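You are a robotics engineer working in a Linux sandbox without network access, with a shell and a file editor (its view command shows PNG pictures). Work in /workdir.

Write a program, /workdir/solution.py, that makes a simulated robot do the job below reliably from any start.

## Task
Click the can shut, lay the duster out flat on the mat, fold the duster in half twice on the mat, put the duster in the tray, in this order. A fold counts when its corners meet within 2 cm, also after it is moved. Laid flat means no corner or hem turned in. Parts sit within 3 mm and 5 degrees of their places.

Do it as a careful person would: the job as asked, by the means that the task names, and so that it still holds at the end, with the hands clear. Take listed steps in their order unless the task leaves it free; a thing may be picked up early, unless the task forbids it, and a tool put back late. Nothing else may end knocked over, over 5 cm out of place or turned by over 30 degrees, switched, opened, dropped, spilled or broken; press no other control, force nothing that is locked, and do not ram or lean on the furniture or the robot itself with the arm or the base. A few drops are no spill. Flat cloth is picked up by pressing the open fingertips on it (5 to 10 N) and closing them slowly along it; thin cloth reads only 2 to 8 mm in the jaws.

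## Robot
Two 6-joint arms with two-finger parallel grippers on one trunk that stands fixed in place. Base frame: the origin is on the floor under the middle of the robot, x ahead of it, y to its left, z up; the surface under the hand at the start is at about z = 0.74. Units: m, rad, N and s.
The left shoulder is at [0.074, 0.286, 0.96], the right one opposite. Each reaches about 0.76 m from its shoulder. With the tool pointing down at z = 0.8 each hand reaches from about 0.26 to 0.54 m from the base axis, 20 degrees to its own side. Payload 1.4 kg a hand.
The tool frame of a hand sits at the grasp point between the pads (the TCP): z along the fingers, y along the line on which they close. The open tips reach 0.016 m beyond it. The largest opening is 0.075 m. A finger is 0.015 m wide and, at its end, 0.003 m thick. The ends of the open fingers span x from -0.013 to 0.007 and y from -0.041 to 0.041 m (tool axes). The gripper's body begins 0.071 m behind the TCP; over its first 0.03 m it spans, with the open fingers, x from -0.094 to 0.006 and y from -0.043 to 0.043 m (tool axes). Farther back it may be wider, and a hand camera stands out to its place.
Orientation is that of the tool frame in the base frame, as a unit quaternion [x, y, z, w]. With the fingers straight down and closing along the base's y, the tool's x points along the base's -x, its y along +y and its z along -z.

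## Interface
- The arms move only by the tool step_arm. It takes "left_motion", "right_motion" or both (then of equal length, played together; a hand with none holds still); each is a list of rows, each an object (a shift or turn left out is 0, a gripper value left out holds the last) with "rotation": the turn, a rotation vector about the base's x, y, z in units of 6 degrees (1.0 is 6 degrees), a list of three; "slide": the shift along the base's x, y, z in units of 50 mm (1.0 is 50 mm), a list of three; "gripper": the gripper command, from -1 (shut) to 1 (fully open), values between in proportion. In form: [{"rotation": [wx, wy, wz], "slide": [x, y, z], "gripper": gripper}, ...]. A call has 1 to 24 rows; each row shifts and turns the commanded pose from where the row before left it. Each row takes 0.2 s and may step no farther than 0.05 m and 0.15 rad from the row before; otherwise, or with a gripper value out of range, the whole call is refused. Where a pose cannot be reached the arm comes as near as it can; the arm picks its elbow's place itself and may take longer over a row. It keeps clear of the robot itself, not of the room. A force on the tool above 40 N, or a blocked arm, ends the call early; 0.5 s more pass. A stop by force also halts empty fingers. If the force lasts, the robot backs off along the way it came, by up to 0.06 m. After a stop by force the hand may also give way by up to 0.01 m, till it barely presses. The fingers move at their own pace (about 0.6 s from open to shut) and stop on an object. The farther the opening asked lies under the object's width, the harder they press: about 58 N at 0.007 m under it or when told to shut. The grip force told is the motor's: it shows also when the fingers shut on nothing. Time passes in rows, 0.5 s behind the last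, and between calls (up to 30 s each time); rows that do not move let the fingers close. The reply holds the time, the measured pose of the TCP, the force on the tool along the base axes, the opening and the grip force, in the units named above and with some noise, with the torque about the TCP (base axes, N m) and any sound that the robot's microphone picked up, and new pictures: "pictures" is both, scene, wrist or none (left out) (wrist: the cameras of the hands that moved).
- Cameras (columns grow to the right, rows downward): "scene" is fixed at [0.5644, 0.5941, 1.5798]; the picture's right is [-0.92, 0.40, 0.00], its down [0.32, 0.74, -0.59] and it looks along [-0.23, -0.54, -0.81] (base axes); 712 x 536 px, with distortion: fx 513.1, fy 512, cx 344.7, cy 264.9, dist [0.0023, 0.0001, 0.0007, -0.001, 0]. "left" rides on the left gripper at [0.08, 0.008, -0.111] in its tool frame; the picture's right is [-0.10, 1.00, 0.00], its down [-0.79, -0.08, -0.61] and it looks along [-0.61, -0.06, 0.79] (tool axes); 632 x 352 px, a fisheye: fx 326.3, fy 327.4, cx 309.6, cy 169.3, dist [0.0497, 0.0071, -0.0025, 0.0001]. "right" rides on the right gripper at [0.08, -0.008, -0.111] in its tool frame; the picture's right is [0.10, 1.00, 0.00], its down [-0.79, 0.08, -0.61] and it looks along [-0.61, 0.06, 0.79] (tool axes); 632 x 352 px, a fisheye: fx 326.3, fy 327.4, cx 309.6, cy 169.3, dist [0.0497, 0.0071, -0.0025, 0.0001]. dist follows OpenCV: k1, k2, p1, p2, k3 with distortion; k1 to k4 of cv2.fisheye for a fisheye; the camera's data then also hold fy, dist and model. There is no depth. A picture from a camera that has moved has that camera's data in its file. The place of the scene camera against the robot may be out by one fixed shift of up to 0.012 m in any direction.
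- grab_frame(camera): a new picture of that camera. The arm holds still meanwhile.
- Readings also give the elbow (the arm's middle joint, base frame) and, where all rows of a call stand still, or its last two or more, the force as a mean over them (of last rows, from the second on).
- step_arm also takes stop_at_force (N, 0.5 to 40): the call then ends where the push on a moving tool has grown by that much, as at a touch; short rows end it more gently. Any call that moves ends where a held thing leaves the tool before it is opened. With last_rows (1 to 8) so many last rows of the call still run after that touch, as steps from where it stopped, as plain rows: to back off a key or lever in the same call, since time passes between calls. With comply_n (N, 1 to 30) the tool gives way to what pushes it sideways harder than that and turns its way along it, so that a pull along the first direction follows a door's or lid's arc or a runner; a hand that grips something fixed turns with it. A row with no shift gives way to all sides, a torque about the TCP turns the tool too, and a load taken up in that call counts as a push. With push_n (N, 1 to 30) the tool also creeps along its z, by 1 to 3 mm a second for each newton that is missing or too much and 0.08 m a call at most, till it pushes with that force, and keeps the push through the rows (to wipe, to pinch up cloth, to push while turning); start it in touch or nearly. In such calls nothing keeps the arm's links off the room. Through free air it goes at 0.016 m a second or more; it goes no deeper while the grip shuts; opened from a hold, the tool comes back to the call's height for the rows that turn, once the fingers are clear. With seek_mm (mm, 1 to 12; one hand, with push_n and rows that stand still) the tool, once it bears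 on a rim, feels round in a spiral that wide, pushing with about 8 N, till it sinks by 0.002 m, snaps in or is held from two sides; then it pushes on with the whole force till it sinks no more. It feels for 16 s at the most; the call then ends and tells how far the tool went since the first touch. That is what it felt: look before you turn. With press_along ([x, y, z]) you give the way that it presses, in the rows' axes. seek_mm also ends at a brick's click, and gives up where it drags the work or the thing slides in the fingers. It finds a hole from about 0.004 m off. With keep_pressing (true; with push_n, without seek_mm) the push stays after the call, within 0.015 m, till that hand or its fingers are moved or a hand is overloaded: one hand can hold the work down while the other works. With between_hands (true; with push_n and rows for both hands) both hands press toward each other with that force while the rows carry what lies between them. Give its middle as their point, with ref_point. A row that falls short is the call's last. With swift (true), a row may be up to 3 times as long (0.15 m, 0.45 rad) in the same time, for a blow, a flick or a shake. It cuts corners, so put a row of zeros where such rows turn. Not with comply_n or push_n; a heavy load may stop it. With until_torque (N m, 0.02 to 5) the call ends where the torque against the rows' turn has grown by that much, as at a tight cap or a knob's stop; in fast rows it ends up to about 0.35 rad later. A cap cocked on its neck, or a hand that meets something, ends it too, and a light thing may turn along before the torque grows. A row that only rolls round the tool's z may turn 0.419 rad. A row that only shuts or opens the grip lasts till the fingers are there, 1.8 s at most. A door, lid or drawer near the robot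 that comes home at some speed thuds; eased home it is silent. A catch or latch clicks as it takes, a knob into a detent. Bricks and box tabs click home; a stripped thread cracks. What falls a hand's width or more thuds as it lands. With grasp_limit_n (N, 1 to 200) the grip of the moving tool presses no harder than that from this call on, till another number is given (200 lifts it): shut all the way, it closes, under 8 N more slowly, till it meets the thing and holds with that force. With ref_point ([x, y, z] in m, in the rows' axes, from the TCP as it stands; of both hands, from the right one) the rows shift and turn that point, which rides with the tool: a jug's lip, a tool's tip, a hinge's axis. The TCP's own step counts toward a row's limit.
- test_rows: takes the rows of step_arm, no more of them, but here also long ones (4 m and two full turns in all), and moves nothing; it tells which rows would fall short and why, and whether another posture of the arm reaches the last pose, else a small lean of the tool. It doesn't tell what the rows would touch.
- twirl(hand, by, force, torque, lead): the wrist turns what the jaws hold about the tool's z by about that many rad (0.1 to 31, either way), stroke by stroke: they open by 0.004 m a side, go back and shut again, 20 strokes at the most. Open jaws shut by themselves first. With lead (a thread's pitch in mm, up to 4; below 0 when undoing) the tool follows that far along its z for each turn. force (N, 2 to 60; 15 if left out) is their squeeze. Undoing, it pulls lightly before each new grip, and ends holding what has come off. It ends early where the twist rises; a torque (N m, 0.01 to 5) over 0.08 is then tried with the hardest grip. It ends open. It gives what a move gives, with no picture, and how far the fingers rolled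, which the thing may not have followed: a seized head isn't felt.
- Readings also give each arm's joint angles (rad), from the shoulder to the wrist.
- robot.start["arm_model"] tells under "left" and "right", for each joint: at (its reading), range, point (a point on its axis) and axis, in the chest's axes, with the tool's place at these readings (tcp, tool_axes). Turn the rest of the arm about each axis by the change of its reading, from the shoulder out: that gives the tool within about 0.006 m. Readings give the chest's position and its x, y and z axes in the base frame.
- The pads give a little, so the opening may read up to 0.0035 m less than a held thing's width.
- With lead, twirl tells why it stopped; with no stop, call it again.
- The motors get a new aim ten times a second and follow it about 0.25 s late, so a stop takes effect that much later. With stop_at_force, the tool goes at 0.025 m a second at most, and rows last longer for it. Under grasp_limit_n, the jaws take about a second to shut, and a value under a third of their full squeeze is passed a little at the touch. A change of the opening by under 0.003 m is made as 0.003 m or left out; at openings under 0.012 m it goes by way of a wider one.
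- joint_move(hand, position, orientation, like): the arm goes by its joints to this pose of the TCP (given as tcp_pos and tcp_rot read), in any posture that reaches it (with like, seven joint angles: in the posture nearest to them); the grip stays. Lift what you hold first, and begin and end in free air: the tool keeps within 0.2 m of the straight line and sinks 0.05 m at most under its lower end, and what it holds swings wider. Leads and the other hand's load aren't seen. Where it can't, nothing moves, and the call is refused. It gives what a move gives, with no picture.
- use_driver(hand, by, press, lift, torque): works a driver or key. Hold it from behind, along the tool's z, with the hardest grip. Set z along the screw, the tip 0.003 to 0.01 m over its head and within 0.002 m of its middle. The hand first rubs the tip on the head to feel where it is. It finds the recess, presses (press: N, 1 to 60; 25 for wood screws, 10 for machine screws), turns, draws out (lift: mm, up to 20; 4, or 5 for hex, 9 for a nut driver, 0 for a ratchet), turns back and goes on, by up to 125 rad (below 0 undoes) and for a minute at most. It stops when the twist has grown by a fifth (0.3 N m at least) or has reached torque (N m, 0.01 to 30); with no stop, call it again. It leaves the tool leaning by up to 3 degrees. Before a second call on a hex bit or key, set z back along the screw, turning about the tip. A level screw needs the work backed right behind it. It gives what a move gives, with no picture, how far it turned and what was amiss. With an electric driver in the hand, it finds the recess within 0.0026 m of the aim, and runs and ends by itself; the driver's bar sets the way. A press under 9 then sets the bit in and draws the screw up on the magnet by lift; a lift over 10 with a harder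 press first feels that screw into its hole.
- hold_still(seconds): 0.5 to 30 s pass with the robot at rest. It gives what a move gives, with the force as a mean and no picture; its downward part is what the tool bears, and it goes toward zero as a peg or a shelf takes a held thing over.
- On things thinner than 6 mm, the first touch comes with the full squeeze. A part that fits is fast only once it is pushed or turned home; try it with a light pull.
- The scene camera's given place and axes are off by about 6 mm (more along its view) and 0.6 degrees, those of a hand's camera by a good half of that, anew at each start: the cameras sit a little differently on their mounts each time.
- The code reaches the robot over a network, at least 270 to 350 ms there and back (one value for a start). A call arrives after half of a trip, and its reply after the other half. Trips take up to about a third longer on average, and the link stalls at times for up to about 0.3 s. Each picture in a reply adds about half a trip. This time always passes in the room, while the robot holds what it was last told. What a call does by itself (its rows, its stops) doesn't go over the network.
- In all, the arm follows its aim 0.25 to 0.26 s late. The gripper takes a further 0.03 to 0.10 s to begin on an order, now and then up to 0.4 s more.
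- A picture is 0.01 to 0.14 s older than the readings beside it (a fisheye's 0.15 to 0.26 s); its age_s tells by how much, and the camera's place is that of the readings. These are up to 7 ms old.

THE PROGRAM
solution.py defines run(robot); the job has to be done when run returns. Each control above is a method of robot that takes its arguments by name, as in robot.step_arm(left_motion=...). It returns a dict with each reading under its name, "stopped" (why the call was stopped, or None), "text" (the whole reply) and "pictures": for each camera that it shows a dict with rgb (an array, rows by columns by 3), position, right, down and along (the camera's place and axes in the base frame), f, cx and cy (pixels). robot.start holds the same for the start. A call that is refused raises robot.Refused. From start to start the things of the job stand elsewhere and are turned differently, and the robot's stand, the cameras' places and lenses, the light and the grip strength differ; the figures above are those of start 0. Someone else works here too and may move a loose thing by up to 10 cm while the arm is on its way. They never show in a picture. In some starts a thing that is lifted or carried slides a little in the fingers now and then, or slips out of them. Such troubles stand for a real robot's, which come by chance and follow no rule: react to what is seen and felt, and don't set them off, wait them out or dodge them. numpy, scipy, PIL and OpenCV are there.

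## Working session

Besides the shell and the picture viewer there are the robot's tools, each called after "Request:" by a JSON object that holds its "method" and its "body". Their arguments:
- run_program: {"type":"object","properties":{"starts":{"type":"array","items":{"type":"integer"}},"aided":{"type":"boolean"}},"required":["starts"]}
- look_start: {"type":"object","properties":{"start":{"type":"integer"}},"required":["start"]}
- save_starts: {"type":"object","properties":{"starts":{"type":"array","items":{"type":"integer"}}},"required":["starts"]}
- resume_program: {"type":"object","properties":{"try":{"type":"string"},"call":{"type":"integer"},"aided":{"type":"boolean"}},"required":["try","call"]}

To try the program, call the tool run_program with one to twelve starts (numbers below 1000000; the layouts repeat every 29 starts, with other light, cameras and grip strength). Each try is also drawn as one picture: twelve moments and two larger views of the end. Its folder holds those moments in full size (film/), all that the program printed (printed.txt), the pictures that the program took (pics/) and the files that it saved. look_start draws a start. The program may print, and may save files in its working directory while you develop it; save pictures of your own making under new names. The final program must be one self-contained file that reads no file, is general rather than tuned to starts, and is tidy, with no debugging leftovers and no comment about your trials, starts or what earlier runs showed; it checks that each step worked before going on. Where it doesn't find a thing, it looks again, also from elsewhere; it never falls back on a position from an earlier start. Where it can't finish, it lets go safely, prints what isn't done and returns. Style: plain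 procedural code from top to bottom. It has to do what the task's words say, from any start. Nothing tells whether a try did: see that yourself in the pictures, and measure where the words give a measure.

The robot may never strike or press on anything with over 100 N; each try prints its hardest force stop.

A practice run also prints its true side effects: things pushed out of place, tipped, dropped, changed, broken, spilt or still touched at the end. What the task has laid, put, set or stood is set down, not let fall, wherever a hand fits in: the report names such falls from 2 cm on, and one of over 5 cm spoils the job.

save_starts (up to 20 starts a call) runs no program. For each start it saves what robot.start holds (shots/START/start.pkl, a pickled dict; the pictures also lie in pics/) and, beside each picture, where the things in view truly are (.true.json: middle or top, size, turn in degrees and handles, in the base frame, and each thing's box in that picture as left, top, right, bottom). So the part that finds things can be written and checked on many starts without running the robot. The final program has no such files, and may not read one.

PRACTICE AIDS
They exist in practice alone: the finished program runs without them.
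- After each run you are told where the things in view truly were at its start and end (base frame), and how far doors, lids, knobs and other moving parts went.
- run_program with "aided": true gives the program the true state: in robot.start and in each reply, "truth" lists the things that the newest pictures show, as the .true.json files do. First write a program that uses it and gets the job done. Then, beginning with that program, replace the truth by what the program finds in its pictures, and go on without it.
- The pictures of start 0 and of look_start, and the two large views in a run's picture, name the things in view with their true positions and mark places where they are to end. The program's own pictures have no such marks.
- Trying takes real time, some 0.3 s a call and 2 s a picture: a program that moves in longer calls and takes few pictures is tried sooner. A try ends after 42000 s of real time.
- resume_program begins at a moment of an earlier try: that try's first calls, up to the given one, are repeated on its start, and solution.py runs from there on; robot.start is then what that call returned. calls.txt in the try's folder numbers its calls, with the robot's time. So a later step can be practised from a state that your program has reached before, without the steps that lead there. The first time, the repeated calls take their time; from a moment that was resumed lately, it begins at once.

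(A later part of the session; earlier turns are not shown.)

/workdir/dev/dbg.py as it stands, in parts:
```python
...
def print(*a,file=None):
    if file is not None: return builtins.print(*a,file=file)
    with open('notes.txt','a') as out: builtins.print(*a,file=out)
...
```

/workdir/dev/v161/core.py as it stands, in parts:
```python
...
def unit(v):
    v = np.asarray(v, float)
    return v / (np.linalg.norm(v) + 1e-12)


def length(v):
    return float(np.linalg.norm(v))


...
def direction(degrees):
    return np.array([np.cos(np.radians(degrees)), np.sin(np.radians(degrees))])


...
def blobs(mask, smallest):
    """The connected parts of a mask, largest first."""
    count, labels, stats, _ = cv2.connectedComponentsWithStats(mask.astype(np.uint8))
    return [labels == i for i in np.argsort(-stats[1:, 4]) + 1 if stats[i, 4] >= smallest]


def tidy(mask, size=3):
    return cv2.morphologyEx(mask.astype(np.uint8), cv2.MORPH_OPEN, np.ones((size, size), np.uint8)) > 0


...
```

View /workdir/tmp/a.png

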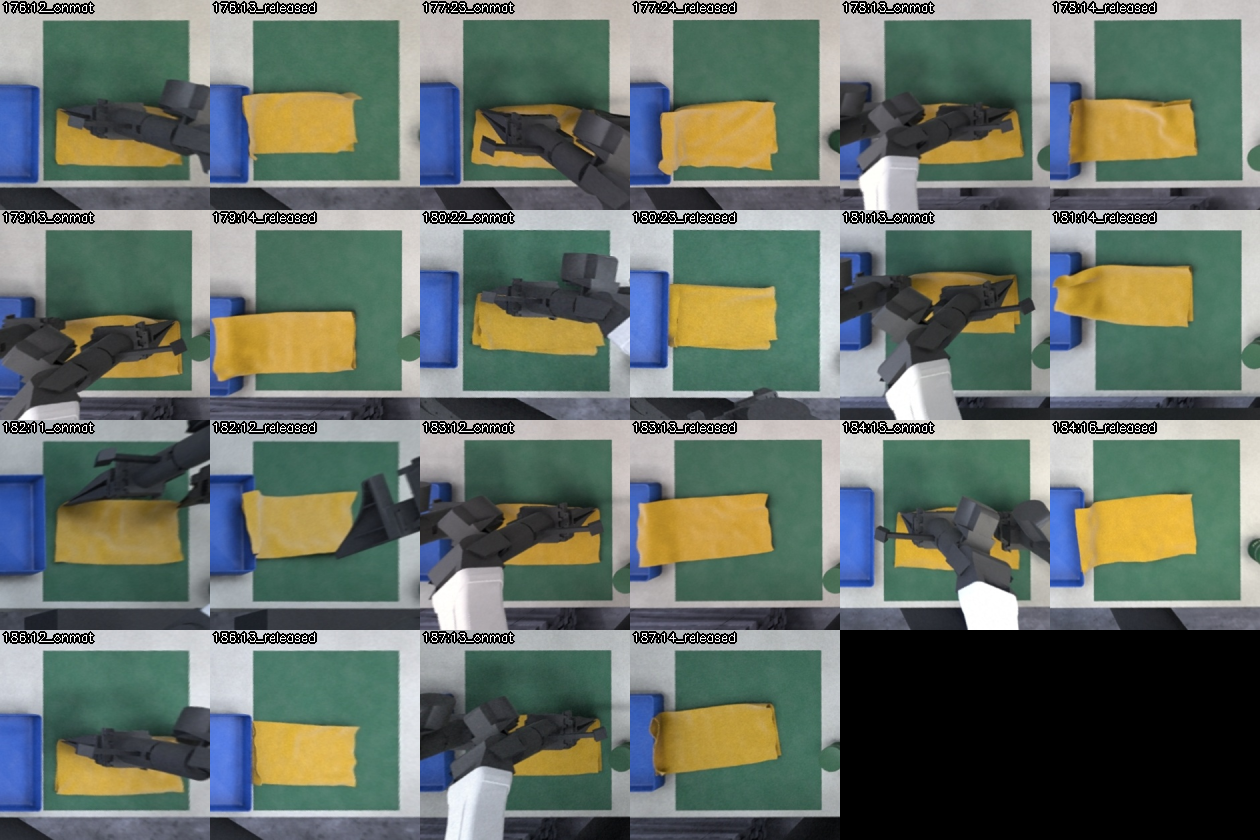

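```bash
cd /workdir/dev && grep -l "middle r got" ../runs/*/notes.txt | sed 's/.*runs\///; s/_start.*//' | uniq -c | tr '\n' ' '; cat see.py
```

```text
      1 114       1 115      11 116       1 129       1 138       7 141      10 144      10 151      11 152       1 153      11 159      11 161 

# ---------------------------------------------------------------- seeing the duster

HEM = 0.297
STEP = 0.002


def covered(view):
    """The pixels that the robot itself fills."""
    log = view["log"]
    mask = tidy((np.ptp(log, axis=2) < 0.22) & (log.max(2) < 4.3), 5).astype(np.uint8)
    if view["name"] == "scene":
        return mask
    points = project(view, hand_points(*to_true(view["name"], view["pivot"], view["tool"]), view["opening"]))
    fingers = points[:30].reshape(5, 2, 3, 2)
    for part in (fingers[:, 0], fingers[:, 1], fingers[4]):
        cv2.fillConvexPoly(mask, cv2.convexHull(part.reshape(-1, 2).astype(np.int32)), 1)
    return cv2.dilate(mask, np.ones((9, 9), np.uint8))


def duster_borders(view, centre, half, level=0.003):
    """The outlines of the duster's visible parts, largest first: points anticlockwise in even steps, and which are not hidden."""
    cell = 0.0015 if half > 0.2 else 0.001
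    grid, log, seen = overhead(view, centre, half, level, cell)
    hidden = ~seen | (overhead(dict(view, log=covered(view)), centre, half, level, cell)[1] > 0)
    hidden[[0, -1]] = hidden[:, [0, -1]] = True
    hidden = cv2.dilate(hidden.astype(np.uint8), np.ones((5, 5), np.uint8)) > 0
    borders = []
    for part in blobs(tidy(colour(log, "yellow") & seen), 0.0005 / cell ** 2):
        columns, rows = max(cv2.findContours(part.astype(np.uint8), cv2.RETR_EXTERNAL, cv2.CHAIN_APPROX_NONE)[0], key=len)[:, 0].T
        points = sum(np.roll(grid[rows, columns], k, axis=0) for k in (-1, 0, 1)) / 3
        walked = np.r_[0, np.cumsum(np.linalg.norm(np.diff(points, axis=0), axis=1))]
        picks = np.searchsorted(walked, np.arange(0, walked[-1], STEP))
        if cv2.contourArea(points.astype(np.float32), True) < 0:
            picks = picks[::-1]
        borders.append((points[picks], ~hidden[rows, columns][picks]))
    return borders


def duster_border(view, centre, half, level=0.003):
    return (duster_borders(view, centre, half, level) or [(np.zeros((0, 2)), np.zeros(0, bool))])[0]


def hem_from(border, sure, start, way):
    """The straight stretch of outline that leaves a point: a point on it, its direction and its length."""
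    found = border[start], unit(border[(start + 10 * way) % len(border)] - border[start]), 0.0
    for reach in (0.025, 0.04, 0.06, 0.08, 0.12, 0.16, 0.2, 0.25):
        picks = (start + way * np.arange(4, int(reach / STEP))) % len(border)
        middle = border[picks].mean(0)
        along, across = np.linalg.svd(border[picks] - middle, full_matrices=False)[2]
        if not sure[picks].all() or np.abs((border[picks] - middle) @ across).max() > 0.002 + 0.025 * reach:
            break
        found = (middle, along * np.sign(along @ found[1]), reach) if reach < 0.1 else found[:2] + (reach,)
    return found


def corners_of(border, sure):
    """The outline's tips. Ways and hems are the directions and straight lengths to the right and left, seen from outside."""
    ahead, behind = np.roll(border, -10, axis=0) - border, np.roll(border, 10, axis=0) - border
    angles = np.degrees(np.arctan2(behind[:, 1], behind[:, 0]) - np.arctan2(ahead[:, 1], ahead[:, 0])) % 360
    sharpest = np.min([np.roll(angles, k) for k in range(-7, 8)], axis=0) if len(border) else angles
    corners = []
    for i in np.nonzero((angles == sharpest) & (angles < 140) & sure)[0]:
        (a, right, hem_a), (b, left, hem_b) = hem_from(border, sure, i, 1), hem_from(border, sure, i, -1)
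        angle, tip = (heading(left) - heading(right)) % 360, border[i]
        if 60 < angle < 120 and min(hem_a, hem_b) > 0:
            tip = a + right * np.linalg.solve(np.c_[right, -left], b - a)[0]
        blunt = np.linalg.norm(border - tip, axis=1).min()
        corners.append({"tip": tip, "point": border[i], "angle": angle, "inward": heading(right) + angle / 2, "ways": (right, left),
                        "hems": (hem_a, hem_b), "blunt": blunt, "clean": abs(angle - 90) < 15 and min(hem_a, hem_b) > 0.03 and blunt < 0.008})
    return corners


def corners_in(view, centre, half, level=0.003):
    return [corner for part in duster_borders(view, centre, half, level) for corner in corners_of(*part)]


def area_of(border):
    """An outline's area as a share of the whole duster's."""
    return cv2.contourArea(border.astype(np.float32)) / HEM ** 2 if len(border) else 0.0


def corner_at(border, sure, point, inward):
    """The corner at a point of an outline; where the outline is round, a blunt one stands in."""
    near = [c for c in corners_of(border, sure) if length(c["point"] - point) < 0.012 and abs(wrap(c["inward"] - inward)) < 50]
    blunt = {"tip": point, "point": point, "angle": 180, "inward": inward, "ways": (direction(inward - 45), direction(inward + 45)),
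             "hems": (0, 0), "blunt": 0.02, "clean": False}
    return min(near, key=lambda c: length(c["point"] - point), default=blunt)


def outermost(parts, outward, centre=(0, 0), reach=np.inf):
    """The visible corner that stands out farthest in a direction, within reach of a point, or None."""
    found = []
    for border, sure in parts:
        points = border[sure & (np.linalg.norm(border - centre, axis=1) < reach)]
        if len(points):
            found.append(corner_at(border, sure, points[np.argmax(points @ direction(outward))], outward + 180))
    return max(found, key=lambda c: c["point"] @ direction(outward), default=None)


def four_corners(border, face=0.0):
    """The outline's corners toward near right, far right, far left and near left, and the sides that end at them."""
    if not len(border):
        return None, np.zeros(4)
    four = [outermost([(border, np.ones(len(border), bool))], face + outward) for outward in (-135, -45, 45, 135)]
    return four, np.array([length(four[k]["tip"] - four[k - 1]["tip"]) for k in range(4)])


def beyond_mat(border):
    """How far an outline reaches over the mat's edge."""
    x, y, turn, a, b = S["mat"]
    return float((np.abs((border - [x, y]) @ rot([0, 0, turn])[:2, :2]) - [a, b]).max())


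def layer_gap(view, near, inward, level):
    """At a folded corner: the tip that all layers' hems frame, and how far apart the layers' own tips lie. Edges show as fine shadows."""
    grid, log, seen = overhead(view, near + 0.03 * direction(inward), 0.075, level, 0.0005)
    hems, lost = np.array([direction(inward - 45), direction(inward + 45)]), 0.04
    cloth = blobs(tidy(colour(log, "yellow") & seen), 8000)
    if not cloth:
        return near, lost
    shade = cv2.GaussianBlur(log[..., :2].mean(2), (0, 0), 1.3)
    slope = np.dstack([cv2.Sobel(shade, -1, 0, 1), cv2.Sobel(shade, -1, 1, 0)])
    slope /= np.median(np.linalg.norm(slope[cloth[0]], axis=1)) + 1e-6
    steep = np.linalg.norm(slope, axis=2)
    plain = cloth[0] & ~np.any(blobs((steep > 2.4) & (np.abs(slope @ direction(inward)) > 0.3 * steep), 70), axis=0)
    top = blobs(cv2.distanceTransform(plain.astype(np.uint8), cv2.DIST_L2, 5) > 10, 1000)

    def tip_of(mask, reach):
        inside = grid[mask] @ hems.T
        return inside[inside.sum(1) < inside.sum(1).min() + reach].min(0) @ hems

    tip = tip_of(cloth[0], 0.03)
    depth = (grid - tip) @ hems.T
    inner = (cv2.erode(cloth[0].astype(np.uint8), np.ones((21, 21), np.uint8)) > 0) & (depth.min(2) > 0.026) & (depth.sum(2) < 0.1)
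    flap = (np.abs(slope[inner] @ direction(inward)) > 3.5).sum()
    DBG[:] = grid, log, top and top[0], ~plain, flap, [] #dbg
    if not top or flap > 200:
        return tip, lost
    tips = [tip_of(top[0], 0.008) - 0.011 * direction(inward)]
    for k, short in enumerate(hems @ (tips[0] - tip)):
        if short > 0.007:
            tips.append(tip_of(cloth[0] & (depth[..., k] < short - 0.004), 0.004))
    DBG[5] = tips #dbg
    return tip, max(length(a - b) for a in tips for b in tips + [tip])
```

```bash
cd /workdir/dev && cat > bulk.py <<'E'
import glob,re,cv2,numpy as np,pickle,sys
exec(open('core.py').read()); exec(open('see.py').read())
np.set_printoptions(precision=2,suppress=True,linewidth=200)
rows=[]
for r in sorted(glob.glob('../runs/1[1-6]*')):
    try: L=open(r+'/notes.txt').read().split('\n')
    except: continue
    if not any('middle r got' in l for l in L): continue
    shot=None; cur=None
    for l in L:
        m=re.match(r'#(\d+) truly',l)
        if m: shot=int(m.group(1))
        if l.startswith('== flat True'): cur=dict(run=r,shot=shot,n=0)
        m=re.match(r' middle (\w) got (-?\d+) surplus (-?\d+):(-?\d+)',l)
        if m and cur: cur[m.group(1)]=[int(x) for x in m.groups()[1:]]; cur['n']+=1
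        m=re.match(r'#(\d+) (onmat|released|oncel|oncer) ([\d.]+) (\[\[.*\]\])',l)
        if m and cur and 'l' in cur:
            cur['c']=np.array(eval(m.group(4))); rows.append(cur); cur=None
out=[]
for d in rows:
    f=glob.glob(d['run']+'/s%03d_*'%(d['shot'] or 0))
    if not f or abs(d['r'][0])>50: continue
    im=cv2.imread(f[0]).astype(np.float32)+4; im=cv2.resize(im,None,fx=2,fy=2)
    b,g,r=np.log(im).transpose(2,0,1)
    mask=(r-b>0.4)&(r-g>-0.02)&(g-b>0.17)
    part=blobs(tidy(mask),1000)[0]
    cont=max(cv2.findContours(part.astype(np.uint8),cv2.RETR_EXTERNAL,cv2.CHAIN_APPROX_NONE)[0],key=len)[:,0]
    P=(0.25-cont[:,::-1]*0.5/629)
    tips=[P[np.argmax(P@direction(a))] for a in (-135,-45,45,135)]
    def fit(a,b,lo,hi):
        u=unit(b-a); n=np.array([-u[1],u[0]]); t=(P-a)@u/length(b-a); s=(P-a)@n
        k=(t>lo)&(t<hi)&(abs(s)<0.04); co=np.polyfit(t[k],s[k],1); return co[1],co.sum(),s[k].mean()
    near=fit(tips[0],tips[3],0.2,0.8); far=fit(tips[1],tips[2],0.2,0.8)  # n points to -x
    c=d['c']; R=c[1]-c[0]; Lf=c[2]-c[3]
    out.append([R[0],R[1],Lf[0],Lf[1],*d['r'],*d['l'],near[0]*1000,near[1]*1000,far[0]*1000,far[1]*1000,length(tips[0]-tips[1])*1000,length(tips[3]-tips[2])*1000,(length(tips[0]-tips[2])-length(tips[1]-tips[3]))*1000,d['n']])
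    print(d['run'][8:],np.round(out[-1]).astype(int))
pickle.dump(np.array(out),open('bulk.pkl','wb'))
E
python3 bulk.py
```

```text
116_start121 [ -7   4 -10   4   0   0   0   2  -4  -9   3  -1  -3  -2 286 286  -9   2]
116_start121 [  0   7   2   1   9 -14   3   1   1  -7  13   1   2  -4 274 282  -8   3]
116_start121 [-12   3 -10  -3   4  -8  -3   6  -4   6  -3   1  -7  -5 281 284 -11   2]
116_start122 [ -6   8   6 -10   3  -5  -2  -3   1  -8   2  11  -3  -2 287 275  -4   2]
116_start122 [ -8  -1 -10   1   0  -6  -3   3   6   7   1   0  -1  -5 287 292  -8   2]
116_start123 [-12   0  -7  -4   4  -1   1  -1  -3  -5   0   1  -5  -6 284 288   9   2]
116_start123 [ -6  -5  -5  -2  -1  -3   2   3  -9  -5  -5   1  -3  -3 290 283  16   2]
116_start124 [ 12   2 -12   3   2 -18 -18   3   4   4  -3   6 -10  -7 293 277   2   3]
116_start124 [-27  20  -4  13  -4   4  -6   1  -3  -5  14   5   0  -3 266 292  -5   2]
116_start126 [ -5   0  -7  -1   0  -1   1  -3   0  -2  -4  -2  -2  -5 291 291   8   2]
116_start126 [ -7   5  -7   5  -2   7   3   0   1  -3   0   4  10   0 291 290  -4   2]
116_start127 [-12   1  -7   5   2 -10 -14   3  -1  -4   1   6   2  -3 284 283  -2   3]
116_start128 [-11   0 -12   1   0  -1   0   4  -4   1   4   0  -4  -1 286 282   0   2]
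116_start128 [ -5   8  -9   3  -1   1  -6   2   0   5   9   1   0  -5 284 284  -1   2]
116_start129 [  3   3  -5   0  -2  -1  -2  -1  -1   0   4   8  -4  -6 281 277   9   2]
116_start130 [ -3   0 -11  -3   4  -5   4   2  -2  -2  -2   4  -3  -5 287 288  -1   3]
116_start130 [ -9   0  -6  -2  -1  -1   0   5  -7   1  -3   6  -7  -3 287 282   3   2]
116_start131 [ -5   0  -3  -1   1   8   3   2  -9  -3  -6  -3   0  -7 296 281  11   3]
116_start132 [ -5   2 -12  -3   4  -2   0   3  -4  -4   5   4  -2  -1 285 288  -3   2]
116_start132 [-14   2 -12  -4  -2   4   2   5  -6   3   3   3  -5  -6 284 283   4   2]
116_start132 [-15  26  -5  15   4  10   3   2  -4  -2   7  -4  -5  -6 284 284 -16   3]
141_start133 [  0   2  -4   1   2  -3   3  -1   0  -4   4   0  -7  -1 283 282  -8   2]
141_start134 [ -2   2  -4  -4  -2  -3  -3  -3  -4 -10   2   3  -7  -4 290 284   5   2]
141_start135 [ -3   3  -3  -5  -4   1  -7  -2  -2  -5   6  10  -2  -2 285 278   4   2]
141_start137 [ -5   1  -3  -2   1   0  -8   0  -2   2  -3   7  -5  -8 288 283  -3   2]
141_start139 [-26 -25  -4   3  -1  -7  -7   0   1   2   7   2  -6  -4 277 285  -5   2]
141_start140 [ -3   6  -5   3  -1   2   0  -1  -1  -3  -2   4  -2   3 292 287  -9   2]
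141_start144 [ -7  -1  -5   0   0   0   5  -3   2  -1  18   0   0  -4 247 293 -30   2]
144_start136 [ -8 -10  -7  -1  10 -14  14   2  -8 -13  -3  10  -6  -1 281 285   6   2]
144_start138 [-17   8  -7   5   4  -5  -3  -1  -4  -2   0   1  -6  -2 289 285   1   2]
144_start141 [-13   4  -4   5  -6  -4  -2   0   1   2  -1   6  -4  -9 296 279   2   2]
144_start142 [ -9   2  -1   0   1  -3   2   1  -3  -3   1   5  19 -15 290 286  30   2]
144_start143 [ -4   1  -6  -2  -2   3   5  -4   0  -4   0   1  -5  -3 285 291  -6   2]
144_start143 [ -5   2  -6   0  -1   0   4  -1  -4  -2   2   5   1  -3 280 290  12   2]
144_start145 [ -5   9  -3   3   0   0  -2   0  -2  -3   3   4  -5  -3 284 289  -6   2]
144_start146 [ -6   0  -9   0  -3   1   5  -1   2   2  -4  -2  -6  -6 295 281   8   2]
144_start147 [  5   8  -8   1  -5   4  -4   2  -6  -2   0   0   2  -2 293 289   2   2]
144_start148 [ 27 -13 -11 -14   3  -4  -9   3  -3  -1  -2   3  -8  -4 269 287   1   4]
144_start149 [ -1  -1  -5  -3   0   2   7   2  -8 -10   3   4   1  -3 288 289   1   2]
151_start152 [-11   5  -3   1  -3   2   0  -2   3   1   0   5  -9  -4 290 276   2   2]
151_start152 [ -8   4  -4   2  -2   4 -10  -1   6   3   4   5 -11   0 274 283   2   2]
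151_start153 [-10   5  -7   2   0  -2   2   2   1   1 -62  61  -2  -7 166 267 -67   2]
151_start153 [ -3   2  -6   0   2 -10  -7   7  -2  -3 -50  61  -4  -5 173 283 -73   2]
151_start155 [ -7   0  -4  -1   7  -3   5   0  -1   0   1   7 -10  -5 283 277   0   2]
151_start155 [ -5   9 -10  28  -1  -1   2   7  -3   8   1   3  -1 -11 290 277   4   2]
151_start156 [ -4   1 -28  -1   2  -3   3   0  -5  -8   2   5  -6  -2 286 285  13   2]
151_start157 [ -3   3  -7   0  -4   9   5  -2   0   1  -7   0  -5  -5 289 290  -8   3]
151_start157 [ -2   0  -4  -4   1   2   0   0   0   3   4   0   2   6 291 293   2   2]
151_start158 [ -2   1  -7   2   1  -2  -1   2   0   7  11  -5  -5 -12 279 281  -2   2]
151_start158 [ -8  -4  -6  -6   0   5   2  -2   4   4   5   2  -9   2 283 292   3   2]
151_start159 [-11  -4   5  -4   0  10   0  -2  -1  -7  -7   7  -9   0 283 284   6   4]
151_start159 [-21 -12  -2  -2   2   0   1   2 -11  -6  -8   6  -9  -2 284 281  19   2]
151_start160 [  -8    2   -4   -2    3   -1    5    2   -6   -9 -145   10  -11   -3  280  291    8    2]
151_start161 [ -6   0  -2  -6   1  -3  -3  -3  -3  -7   3   7  -7   0 286 282  17   2]
151_start161 [ -8  -4  -5  -4  -4   4   3   2  -4   3   8   1  -4   0 280 286  -6   2]
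151_start161 [ -1   6  -9   8  -4  -6  -4   0  -6  -5   4   3  -4  -2 283 282  -3   4]
151_start162 [ -3   3  -9   2  -1  -1   1  -1   2  -4   2   2  -1  -6 283 282  -5   2]
159_start164 [ -3   1  -6  -1   1  -1   6   5  -6   3   2  -1  -4 -10 287 279  -9   2]
159_start165 [-19   9  -5   7  -2   0   2   4  -4  -7   0   4  -3  -4 294 278  -1   2]
159_start166 [ -8   4  -6   2   0  -2  -3   2   1   3  -2   3  -5  -3 279 289  -2   2]
159_start167 [  0   5  -9   0  -4  -7 -15   1   0   3  -2  -3  -4  -4 289 290  -7   2]
159_start168 [-14   1 -10  10  -1  -3  -2   2  -5   1   2  -1  -6  -2 285 292  -8   2]
159_start169 [ -3   1  -8  -3   5  -9  -1   1   2   4   5  -2  -3  -2 288 291   0   2]
159_start170 [  0  12   0   1  -2  -3  -1   1  -4  -3  -2   8  -4   0 284 285  -5   2]
159_start171 [-14  10  -8   7  -3   1  -4   3  -3  -7   1   6  -5  -2 288 279 -10   2]
159_start172 [ -3   3 -21  19  -2  -4  -4   0   2   3   5   4  -4  -8 288 277 -14   2]
159_start173 [-11  -3  -5  -6  -1   6   2   0  -4  -9  -5  -3  -2  -2 293 292  21   2]
159_start175 [-21  -3  -4  -3   7  -1  10   2   0   3   8   3 -11  -2 271 288   5   2]
161_start176 [ -2  10  -4   2  -2  -1  -3   0   1  -3   6   0  -7   3 285 286   2   2]
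161_start177 [-62  23  -6  13   1   3  11   5  -3   6   6   1  -1  -4 287 278 -10   3]
161_start178 [ -3   1  -5   0  -2  -8  -6  -1   1  -2   1   2  -6  -3 288 287 -12   2]
161_start179 [ -2   5  -5   4  -1  -9  -5  -1   3  -1   7   0  -2  -4 287 290 -14   2]
161_start180 [ 26 -19  -8 -19   8 -15  -5  -1   6  -4  -2   4 -14  -3 276 287  21   3]
161_start181 [-22  13  -3  12   0  -5   1   1 -10  -8   1   6  -2   0 291 282 -18   2]
161_start182 [-16   6  -9   4  -2  -1  -3   2   3   2   5  -3  -2  -6 280 284  11   2]
161_start183 [ -6  -2  -5  -5  -1  -3   2   0  -6  -4   4  -1  -4  -4 291 282   6   2]
161_start184 [-31   2  -6   6  -1   1   4   3  -1   7  -4   1   3  -9 296 286 -12   2]
161_start186 [ -4  -2  -7  -2  -5  -5  -1  -2   3   1  -6   8  -2  -5 272 285  18   2]
161_start187 [ -2   5   2  -7   0  -1  -3  -6  -4 -10   5   3  -3  -5 286 281 -18   2]
```

```bash
cd /workdir/dev && sed -n '/^def fold_once/,/^def stow/p' v152/fold.py; cat v152/main.py | sed -n 1,50p
```

```text
def fold_once(four):
    """Lift the duster by the middles of its side hems till its halves hang together, and draw them flat onto the mat."""
    if not (take_side("right", four[0]["tip"], four[1]["tip"]) and take_side("left", four[3]["tip"], four[2]["tip"])):
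        set_down()
        steer(four, 90, 0)
        return False
    span = min(length((pose("left")[0] - pose("right")[0])[:2]), HEM - 0.016) - 0.003
    start = np.array([max(0.305, S["mat"][0] - 0.145), S["mat"][1]])
    sweep(between_hands(), 0, span, [(0.0, 0.06), (0.0, 0.2)], 90)
    sweep(start, 0, span, [(-0.05, 0.2)], 90)
    sweep(start, 0, span, [(-0.045, 0.165), (0.015, 0.115), (0.09, 0.045), (0.13, 0.012)], 90)
    settle(side_by_side(start + [0.13, 0], 0, span, 0.008, 90), 0.002, 2)
    grip(HANDS, [0.016] * 3)
    shift(HANDS, np.array([0.038, 0, 0]), 0.008, rest=1)
    release(HANDS)
    S["doubled"] = -135
    pairs("released") #dbg
    four, _ = four_corners(find_duster()[0])
    return bool(four) and max(check_corner(hand, four[k]["tip"], -45 * SIDE[hand], 0.003)[1] for hand, k in (("left", 3), ("right", 0))) < S["meet"]


def find_strip():
    """The middles of the right and left ends of the duster, if it lies folded once on the mat."""
    border, sure = find_duster()
    four, sides = four_corners(border)
    print("strip? %.3f" % area_of(border), sides, four and [(round(c["angle"]), round(c["blunt"] * 1000)) for c in four]); pairs(" truly") #dbg
    if not (0.44 < area_of(border) < 0.54 and sides[::2].min() > 0.265 and np.abs(sides[1::2] - HEM / 2 + 0.006).max() < 0.02 and beyond_mat(border) < 0.01):
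        return None
    return (four[0]["tip"] + four[1]["tip"]) / 2, (four[2]["tip"] + four[3]["tip"]) / 2


def find_end(spot, inward, yaw):
    """Look at an end of the folded duster from above; gives its right and left corners, seen from outside, or None."""
    view = hover("left", spot - 0.035 * direction(yaw), posed("left", above(spot, 0.1), yaw)[1], 0.13, OPEN)
    ends = []
    for side in (-1, 1):
        near = spot + side * HEM / 4 * direction(inward + 90)
        tips = [c["tip"] for c in corners_in(view, spot, 0.14, 0.004) if abs(wrap(c["inward"] - inward + 45 * side)) < 30
                and 55 < c["angle"] < 125 and max(c["hems"]) > 0.02 and length(c["tip"] - near) < 0.03]
        ends.append(min(tips, key=lambda tip: tip @ direction(inward - 45 * side), default=near))
    print(" end", ends) #dbg
    return ends


def scoop(hand, spot, yaw, step, width, push):
    """One finger pins the layers down; the other slides along the mat and pushes their edges up into a ridge against it."""
    way = direction(yaw - 90)
    middle = spot + (width / 2 - 0.006) * way
    upright = posed(hand, above(middle, 0), yaw, most=40)[1]

    def astride(gap):
        return tilted(upright, way, np.degrees(step / max(gap + 0.003, 0.025)) + 1.1)

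    travel({hand: (above(middle - 0.006 * way, 0.046), astride(width))}, 0.06, {hand: width})
    if not (lower(hand, above(middle, 0.011), astride(width)) and press([hand], width, 7, **push)):
        return False
    film(hand, "r%.1f" % np.degrees(pose(hand)[1][2, 1])); trace = ["slid %.0f" % (length(middle - pose(hand)[0][:2]) * 1000)] #dbg
    middle = pose(hand)[0][:2]
    S["pinched"] = middle + (width / 2 - 0.006) * way
    for gap in np.linspace(width, 0, 6)[1:]:
        ahead = middle + (width - max(gap, 0.006)) / 2 * way - pose(hand)[0][:2]
        goal = aim(hand)[0] + np.r_[ahead, 0], astride(gap) @ pose(hand)[1].T @ aim(hand)[1]
        if not play({hand: line(hand, aim(hand), goal, rows=2)}, {hand: [gap + width / 10, gap]}, **push):
            grip([hand], [opening(hand)] * 4, **push)
            trace.append("STOP") #dbg
        trace.append("%.1f/%.0f/%.0f" % (np.degrees(abs(pose(hand)[1][2, 1]) - abs(astride(gap)[2, 1])), (middle + (width - opening(hand)) / 2 * way - pose(hand)[0][:2]) @ way * 1000, S["reply"][hand + "_wrist_force"][2])) #dbg
    shut([hand], 1)
    print(" scoop", *trace, "o %.1f" % (opening(hand) * 1000)); film(hand, "o%.1f" % (opening(hand) * 1000)) #dbg
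    return holding([hand])


def let_go(hand, way):
    """Open the fingers, nudge the ridge that they held over toward the hem and rise."""
    grip([hand], [0.02, 0.03, 0.03, 0.03])
    shift([hand], np.r_[0.02 * way, 0.0], 0.01)
    shift([hand], 0.05 * UP)


def lift_clear(hand, way, yaw, place, thickness):
    """Lift what was scooped up off its place; if it is too thin for all layers, or one stays lying there, lay it back."""
    start = pose(hand)[0][:2]
    if opening(hand) > thickness:
        carry(hand, start, way, yaw, [(0.025, 0.03), (0.06, 0.055)], pictures="wrist")
        _, log, seen = overhead(hand_view(hand), place, 0.008, 0.002, 0.002)
        print(" behind %.2f seen %.2f" % (colour(log, "yellow").mean(), seen.mean())); film(hand, "lift"); pairs("lifted") #dbg
        if holding([hand]) and (colour(log, "yellow") & seen).sum() < 0.4 * seen.sum() + 3:
            return True
        carry(hand, start, way, yaw, [(0.025, 0.03)])
    carry(hand, start, way, yaw, [(0.0, 0.014)])
    let_go(hand, -way)
    iron(hand, start - 0.045 * way, heading(-way))
    return False


def fold_again(right, left, attempt):
    """Scoop up the strip's left end, carry it over to just short of the right end and smooth its hem out."""
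    hand, face, width = "left", heading(left - right), (0.046, 0.056, 0.046)[attempt]
    (d, c), (b, a) = find_end(left, face + 180, face - 90), find_end(right, face, face - 90)
    goal = a + 0.002 * unit(a - b)
    yaw, way, spot = heading(c - d), unit(goal - d), d + (0.42, 0.4, 0.5)[attempt] * (c - d)
    if not (scoop(hand, spot, yaw, 0.0019, width, dict(PRESS, push_n=12))
            and lift_clear(hand, way, yaw, spot + 0.016 * way, (0.0034, 0.0034, 0.0)[attempt])):
        return False
    start, yaw = S["pinched"], 2 * heading(way) + 180 - yaw
    far = (d + goal - 2 * start) @ way - 0.004
    carry(hand, start, way, yaw, [(0.11, 0.07), (far - 0.06, 0.055), (far - 0.015, 0.022)])
    settle({hand: (above(start + far * way, 0.014), aim(hand)[1])}, 0.002, 2)
    film(hand, "coming"); pairs("coming") #dbg
    let_go(hand, way)
    for share in (0.55, 0.18):
        iron(hand, a + share * (b - a) - 0.008 * way, heading(way))
    return True


def square_corners(border, face=0.0):
    """An outline's corners if it is that of the duster folded twice, else None."""
    print("square? %.3f" % area_of(border), np.array(cv2.minAreaRect(border.astype(np.float32))[1]) if len(border) else [0]); pairs(" truly") #dbg
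    if 0.21 < area_of(border) < 0.3 and all(0.13 < side < 0.18 for side in cv2.minAreaRect(border.astype(np.float32))[1]):
        return four_corners(border, face)[0]
    return None


def stow(four, attempt):


# ---------------------------------------------------------------- the job

STEPS = ("click the can shut", "lay the duster out flat", "fold the duster in half twice", "put the duster in the tray")


def fold_and_stow():
    """One go at the duster, from however it lies. The number of steps that are done is kept up to date."""
    S["done"], four = 1, lay_flat()
    mark("flat %s" % bool(four)) #dbg
    if four is None:
        return
    S["done"] = 2
    if not fold_once(four):
        return
    for attempt in range(3):
        ends = find_strip()
        mark("once") #dbg
        if ends is None or fold_again(*ends, attempt):
            break
    for attempt in range(3):
        four = square_corners(find_duster()[0])
        if four is None or not corners_meet(four):
            S["done"] = 2
            return
        S["done"], four = 3, square_corners(find_duster()[0]) or four
        mark("twice") #dbg
        if stow(four, attempt):
            mark("stowed") #dbg
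            S["done"] = 4 if lies_in_tray() else 2
            return


def do_job():
    if not (survey() and close_can()):
        return
    mark("can") #dbg
    S["done"] = 1
    for attempt in range(10):
        S["meet"] = MEET - max(0.0045 - 0.0015 * attempt, 0.0015)
        if S["reply"]["time"] > LIMIT: break #dbg
        slide_can()
        park()
        clear_mat()
        mark("tray") #dbg
        if "tray" in S:
            fold_and_stow()
        set_down()
        if S["done"] == len(STEPS):
```

```bash
cd /workdir/dev && for s in 177 184 181 182; do echo == $s; grep -E "fold_once|lay_strip" ../runs/161_start$s/log.txt | head -16 | cut -c1-200; done
```

```text
== 177
708 take_side<fold_once r [ 431 -131   27] d[5 4 0] y86 p-2 r0.6 f[ 0  0 -2] o2.1  
710 take_side<fold_once r [ 431 -130   10] d[ 6  4 -2] y86 p-2 r0.7 f[0 0 1] o2.1  
715 take_side<fold_once r [ 443 -130    2] d[ -7   3 -15] y86 p-2 r-2.3 f[ 0 -2  8] o46.3  
740 take_side<fold_once r [ 425 -134   17] d[3 1 0] y86 p-0 r0.4 f[ 0  0 -1] o2.6  
763 take_side<fold_once l [447 148  25] d[ 0  2 -1] y-97 p-1 r-0.8 f[ 2  0 -1] o2.3  
766 sweep<fold_once l [441 145 203] d[-2  2 -3] y-90 p0 r1.6 f[ 3 -1  1] o2.3 r [ 437 -130  203] d[ 2 -1 -3] y-270 p2 r-3.8 f[-1  0 -2] o2.6  
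769 sweep<lay_strip l [259 144 203] d[ 0  0 -3] y-90 p-1 r-0.9 f[ 2 -2  0] o2.3 r [ 256 -133  201] d[ 3  0 -1] y-270 p-0 r0.7 f[2 2 1] o2.6  
773 sweep<lay_strip l [434 142  19] d[ 0  2 -3] y-89 p-0 r-0.8 f[-3  2  1] o2.3 r [ 431 -134   18] d[ 2  0 -2] y-270 p0 r0.5 f[-3 -1  1] o2.6  
774 lay_strip<fold_once l [439 140  12] d[ 0  4 -4] y-90 p-0 r-0.9 f[-4  2  1] o2.3 r [ 436 -133   11] d[ 3  0 -3] y-270 p0 r0.5 f[-4 -1  1] o2.6  
776 settle<lay_strip l [439 147   7] d[ 0  2 -3] y-90 p-0 r-0.1 f[ 2 -2  0] o2.3 r [ 439 -133    9] d[ 2 -1 -4] y-270 p0 r-0.1 f[-3 -1  1] o2.6  
777 settle<lay_strip l [438 145   7] d[ 0  2 -2] y-90 p-0 r-0.1 f[ 3 -2  0] o2.3 r [ 440 -134    8] d[ 1  0 -4] y-270 p-0 r-0.1 f[-4 -1  2] o2.6  
781 sweep<fold_once l [351 143 202] d[-1  2 -2] y-90 p-1 r-0.7 f[ 0  1 -2] o2.3 r [ 348 -132  202] d[ 2 -1 -2] y90 p0 r0.6 f[ 0  0 -1] o2.6  
783 sweep<lay_strip l [257 225 203] d[ 2  2 -3] y-90 p-0 r-0.9 f[ 2 -2  1] o2.3 r [255 -51 201] d[ 4 -1 -1] y90 p0 r0.6 f[-3 -2 -1] o2.6  
787 sweep<lay_strip l [434 224  45] d[ 0  3 -3] y-90 p-0 r-0.5 f[-4  1  1] o2.3 r [432 -52  45] d[ 2  0 -3] y90 p0 r0.3 f[-5 -3  0] o2.6  
789 lay_strip<fold_once l [440 219  39] d[-1  4 -5] y-90 p-0 r-0.5 f[-4  2  1] o2.3 r [439 -46  13] d[ 0 -2 -5] y-270 p1 r-0.0 f[-3 -2  0] o2.6  
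790 settle<lay_strip l [436 226  32] d[ 1  1 -4] y-90 p-1 r-0.6 f[ 4 -1  0] o2.3 r [440 -47   9] d[-1 -2 -6] y90 p0 r-0.4 f[-2 -2  1] o2.6  
== 184
419 take_side<fold_once r [398 -84  29] d[4 0 0] y-270 p-0 r0.5 f[-1 -1 -1] o2.2  
441 take_side<fold_once l [398 202  32] d[ 2 -1  1] y-90 p-0 r-0.5 f[ 1  0 -3] o2.2  
444 sweep<fold_once l [402 197 200] d[ 1 -1  0] y-90 p-0 r-0.2 f[ 0  1 -2] o2.2 r [399 -82 202] d[ 4  1 -2] y-270 p3 r-3.8 f[-1  0 -1] o2.2  
447 sweep<lay_strip l [260 195 201] d[ 2  0 -1] y-90 p-0 r-0.6 f[ 2 -1  1] o2.2 r [259 -80 201] d[ 2 -3 -1] y-270 p0 r0.3 f[2 3 0] o2.2  
451 sweep<lay_strip l [434 195  17] d[ 3  0 -1] y-90 p-0 r-0.6 f[-4  1  2] o2.2 r [430 -84  17] d[ 7  1 -1] y-270 p-0 r0.9 f[-4 -2  1] o2.2  
452 lay_strip<fold_once l [441 194  10] d[ 1  1 -2] y-90 p0 r-0.3 f[-3  1  1] o2.2 r [438 -82  11] d[ 4 -2 -3] y-270 p0 r0.2 f[-3 -1  2] o2.2  
454 settle<lay_strip l [442 194   9] d[ 1  1 -4] y-90 p-0 r-0.1 f[ 0 -1  2] o2.2 r [440 -83   8] d[ 5 -2 -2] y-270 p0 r0.2 f[-4 -1  2] o2.2  
457 sweep<fold_once l [353 195 201] d[ 1 -1 -1] y-90 p-0 r-0.3 f[ 1  0 -1] o2.2 r [349 -82 201] d[ 5 -3 -1] y-270 p2 r-1.3 f[-1  0 -1] o2.2  
460 sweep<lay_strip l [260 281 202] d[ 2  0 -2] y-90 p-0 r-0.2 f[ 2 -2  0] o2.2 r [255   6 200] d[ 6 -3  0] y-270 p4 r-2.0 f[-2 -4 -2] o2.2  
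463 sweep<lay_strip l [435 281  44] d[ 2  0 -2] y-90 p-0 r-0.1 f[-4  0  1] o2.2 r [435   4  44] d[ 2 -1 -2] y-270 p2 r-1.6 f[1 1 1] o2.2  
465 lay_strip<fold_once l [439 279  37] d[ 2 -1 -3] y-90 p-0 r-0.2 f[-3  1  1] o2.2 r [441   8  13] d[ 0 -2 -4] y-270 p2 r-2.0 f[-3 -4  1] o2.2  
467 settle<lay_strip l [441 278  34] d[ 2  0 -3] y-90 p-0 r-0.3 f[-4  0  2] o2.2 r [443   9  10] d[-1 -4 -6] y-270 p2 r-2.6 f[-3 -3  1] o2.2  
468 settle<lay_strip l [441 278  32] d[ 2 -1 -1] y-90 p-0 r0.0 f[1 0 2] o2.2 r [440   6  10] d[ 1 -3 -7] y90 p1 r-1.9 f[-3 -3  1] o2.2  
474 fold_once<fold_once l [442 277  32] d[ 2  0 -1] y-90 p0 r0.0 f[0 0 0] o16.3 r [437   4   5] d[ 3 -1 -2] y90 p1 r-1.0 f[-4 -3  1] o16.3  
477 fold_once<fold_once l [481 276  32] d[ 1  2 -1] y-90 p0 r0.4 f[-4  1  1] o16.3 r [472   4   5] d[ 6 -1 -2] y90 p5 r-6.4 f[4 4 1] o16.3  
478 release<fold_once l [480 276  32] d[ 2  2 -1] y-90 p0 r0.3 f[-3  1  2] o16.3 r [472   4   5] d[ 6 -1 -2] y90 p5 r-6.4 f[3 3 1] o16.3  
== 181
355 take_side<fold_once r [397  66  22] d[ 1  2 -1] y87 p6 r0.4 f[0 0 0] o2.1  
376 take_side<fold_once l [392 346  33] d[ 1 -1  0] y-92 p-1 r-0.6 f[ 1  0 -2] o2.1  
379 sweep<fold_once l [394 346 202] d[ 0 -1 -2] y-90 p-0 r-0.3 f[ 0  0 -2] o2.1 r [395  69 203] d[ 0 -1 -3] y87 p13 r-13.1 f[-1  0 -2] o2.1  
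382 sweep<lay_strip l [261 344 203] d[ 0 -2 -3] y-88 p-0 r-0.2 f[2 0 1] o2.1 r [261  65 201] d[ 0  0 -1] y89 p5 r-3.9 f[2 4 0] o2.1  
385 sweep<lay_strip l [436 343  20] d[ 1 -1 -4] y-90 p-0 r-0.2 f[-3  0  1] o2.1 r [435  62  19] d[ 2  3 -3] y88 p7 r-8.8 f[-1  0  1] o2.1  
387 lay_strip<fold_once l [440 342  11] d[ 1 -1 -3] y-90 p-0 r-0.4 f[-2  0  0] o2.1 r [440  64  14] d[ 2  1 -3] y89 p7 r-8.9 f[-4 -6  0] o2.1  
388 settle<lay_strip l [443 341  10] d[ 0  0 -5] y-90 p0 r0.3 f[-1  0  2] o2.1 r [441  63   8] d[3 2 0] y89 p9 r-8.9 f[ 4  4 -1] o2.1  
390 settle<lay_strip l [444 342   8] d[-2  0 -5] y-90 p0 r0.6 f[2 0 3] o2.1 r [442  65  13] d[ 2  2 -2] y90 p9 r-8.9 f[ 0 -1 -3] o2.1  
393 sweep<fold_once l [354 343 202] d[-1  0 -2] y-90 p-0 r-0.1 f[ 0  0 -1] o2.1 r [354  66 203] d[-1  0 -3] y89 p8 r-7.9 f[-1 -1 -2] o2.1  
396 sweep<lay_strip l [261 427 201] d[ 1  1 -1] y-69 p-0 r-0.7 f[3 0 0] o2.1 r [259 149 203] d[ 3  1 -3] y88 p17 r-7.9 f[-2 -5 -3] o2.1  
399 sweep<lay_strip l [435 429  46] d[ 1 -2 -4] y-81 p0 r-0.4 f[-3 -1  0] o2.1 r [436 148  45] d[ 1  3 -3] y86 p20 r-16.7 f[-1 -2  1] o2.1  
402 lay_strip<fold_once l [441 426  38] d[ 0 -2 -4] y-82 p0 r0.1 f[-4  0  1] o2.1 r [440 151  16] d[ 1  2 -2] y86 p19 r-17.1 f[-5 -6  0] o2.1  
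403 settle<lay_strip l [442 424  33] d[ 0 -2 -3] y-82 p-0 r0.1 f[-1  0  2] o2.1 r [443 153  15] d[ 0  2 -2] y86 p21 r-17.1 f[4 5 0] o2.1  
405 fold_once<fold_once l [442 424  33] d[-1 -2 -3] y-82 p0 r0.1 f[0 0 1] o16.1 r [442 154  14] d[ 1  2 -1] y87 p20 r-17.1 f[0 1 0] o16.1  
407 fold_once<fold_once l [480 424  32] d[ 0 -1 -2] y-82 p-0 r-0.1 f[-4  0  0] o16.1 r [480 152  15] d[ 1  3 -2] y85 p24 r-20.4 f[-4 -5  1] o16.1  
408 release<fold_once l [479 423  32] d[ 0 -1 -2] y-82 p-0 r-0.2 f[-5 -1 -1] o16.1 r [480 152  15] d[ 1  3 -2] y85 p24 r-20.4 f[-5 -5  1] o16.1  
== 182
402 take_side<fold_once r [399  25  26] d[7 1 6] y-266 p-2 r0.2 f[ 0 -1 -3] o2.3  
424 take_side<fold_once l [382 306  35] d[ 3 -1  0] y-85 p-0 r-0.6 f[-1 -1 -2] o2.5  
428 sweep<fold_once l [395 305 202] d[ 1  0 -2] y-90 p0 r-0.5 f[1 0 0] o2.5 r [391  30 198] d[ 5 -3  2] y88 p8 r-8.7 f[3 3 0] o2.3  
431 sweep<lay_strip l [251 296 202] d[ 1 -1 -2] y-90 p0 r-0.4 f[2 0 1] o2.5 r [246  20 197] d[ 6 -2  3] y89 p0 r-1.3 f[1 4 1] o2.3  
434 sweep<lay_strip l [425 297  16] d[ 2 -1  0] y-90 p0 r-0.5 f[-4  1  1] o2.5 r [421  18  12] d[7 1 4] y89 p-0 r-1.7 f[-4 -4  1] o2.3  
436 lay_strip<fold_once l [431 296  11] d[ 2 -1 -3] y-90 p0 r-0.2 f[-3 -1  2] o2.5 r [424  17   6] d[9 2 3] y89 p1 r-3.4 f[3 4 0] o2.3  
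437 settle<lay_strip l [434 296  10] d[ 0 -2 -4] y-90 p-1 r0.2 f[-3  0  2] o2.5 r [432  16   6] d[10  4  6] y90 p3 r-3.6 f[-1  1 -1] o2.3  
438 settle<lay_strip l [435 295   8] d[-2 -2 -5] y-90 p0 r0.4 f[0 0 2] o2.5 r [433  19   9] d[9 3 7] y90 p3 r-3.7 f[ 0  0 -2] o2.3  
442 sweep<fold_once l [345 298 202] d[ 2 -2 -2] y-90 p0 r-0.4 f[ 1  0 -2] o2.5 r [341  23 198] d[ 6 -3  2] y89 p5 r-5.3 f[2 0 0] o2.3  
445 sweep<lay_strip l [252 379 202] d[ 0 -1 -2] y-78 p-0 r-0.0 f[2 0 1] o2.5 r [246 102 196] d[ 7 -1  4] y89 p7 r-4.3 f[-1 -5 -2] o2.3  
448 sweep<lay_strip l [428 379  45] d[ 0 -1 -3] y-88 p-0 r0.1 f[-3  0  0] o2.5 r [420  98  34] d[8 3 8] y88 p11 r-10.8 f[0 2 2] o2.3  
451 lay_strip<fold_once l [432 376  38] d[ 0 -2 -4] y-89 p-0 r0.3 f[-2  0  2] o2.5 r [424 102   7] d[9 3 5] y88 p11 r-10.9 f[-5 -5  1] o2.3  
452 settle<lay_strip l [432 375  34] d[ 1 -2 -4] y-89 p-0 r0.0 f[-3  1  1] o2.5 r [432 105  10] d[9 2 7] y88 p13 r-11.9 f[4 4 0] o2.3  
453 settle<lay_strip l [433 375  32] d[ 0 -3 -3] y-89 p0 r-0.0 f[-4  1  2] o2.5 r [433 105  14] d[9 2 6] y89 p13 r-11.9 f[ 4  6 -1] o2.3  
459 fold_once<fold_once l [434 375  33] d[ 0 -2 -3] y-89 p0 r-0.0 f[-3  0  1] o16.3 r [432 104  13] d[10  3  6] y89 p13 r-11.5 f[ 1  0 -2] o16.3  
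462 fold_once<fold_once l [470 375  32] d[ 2 -3 -2] y-89 p0 r-0.1 f[-4  0  1] o16.3 r [475 106  16] d[5 1 4] y88 p16 r-15.7 f[-4 -3  0] o16.3  
```

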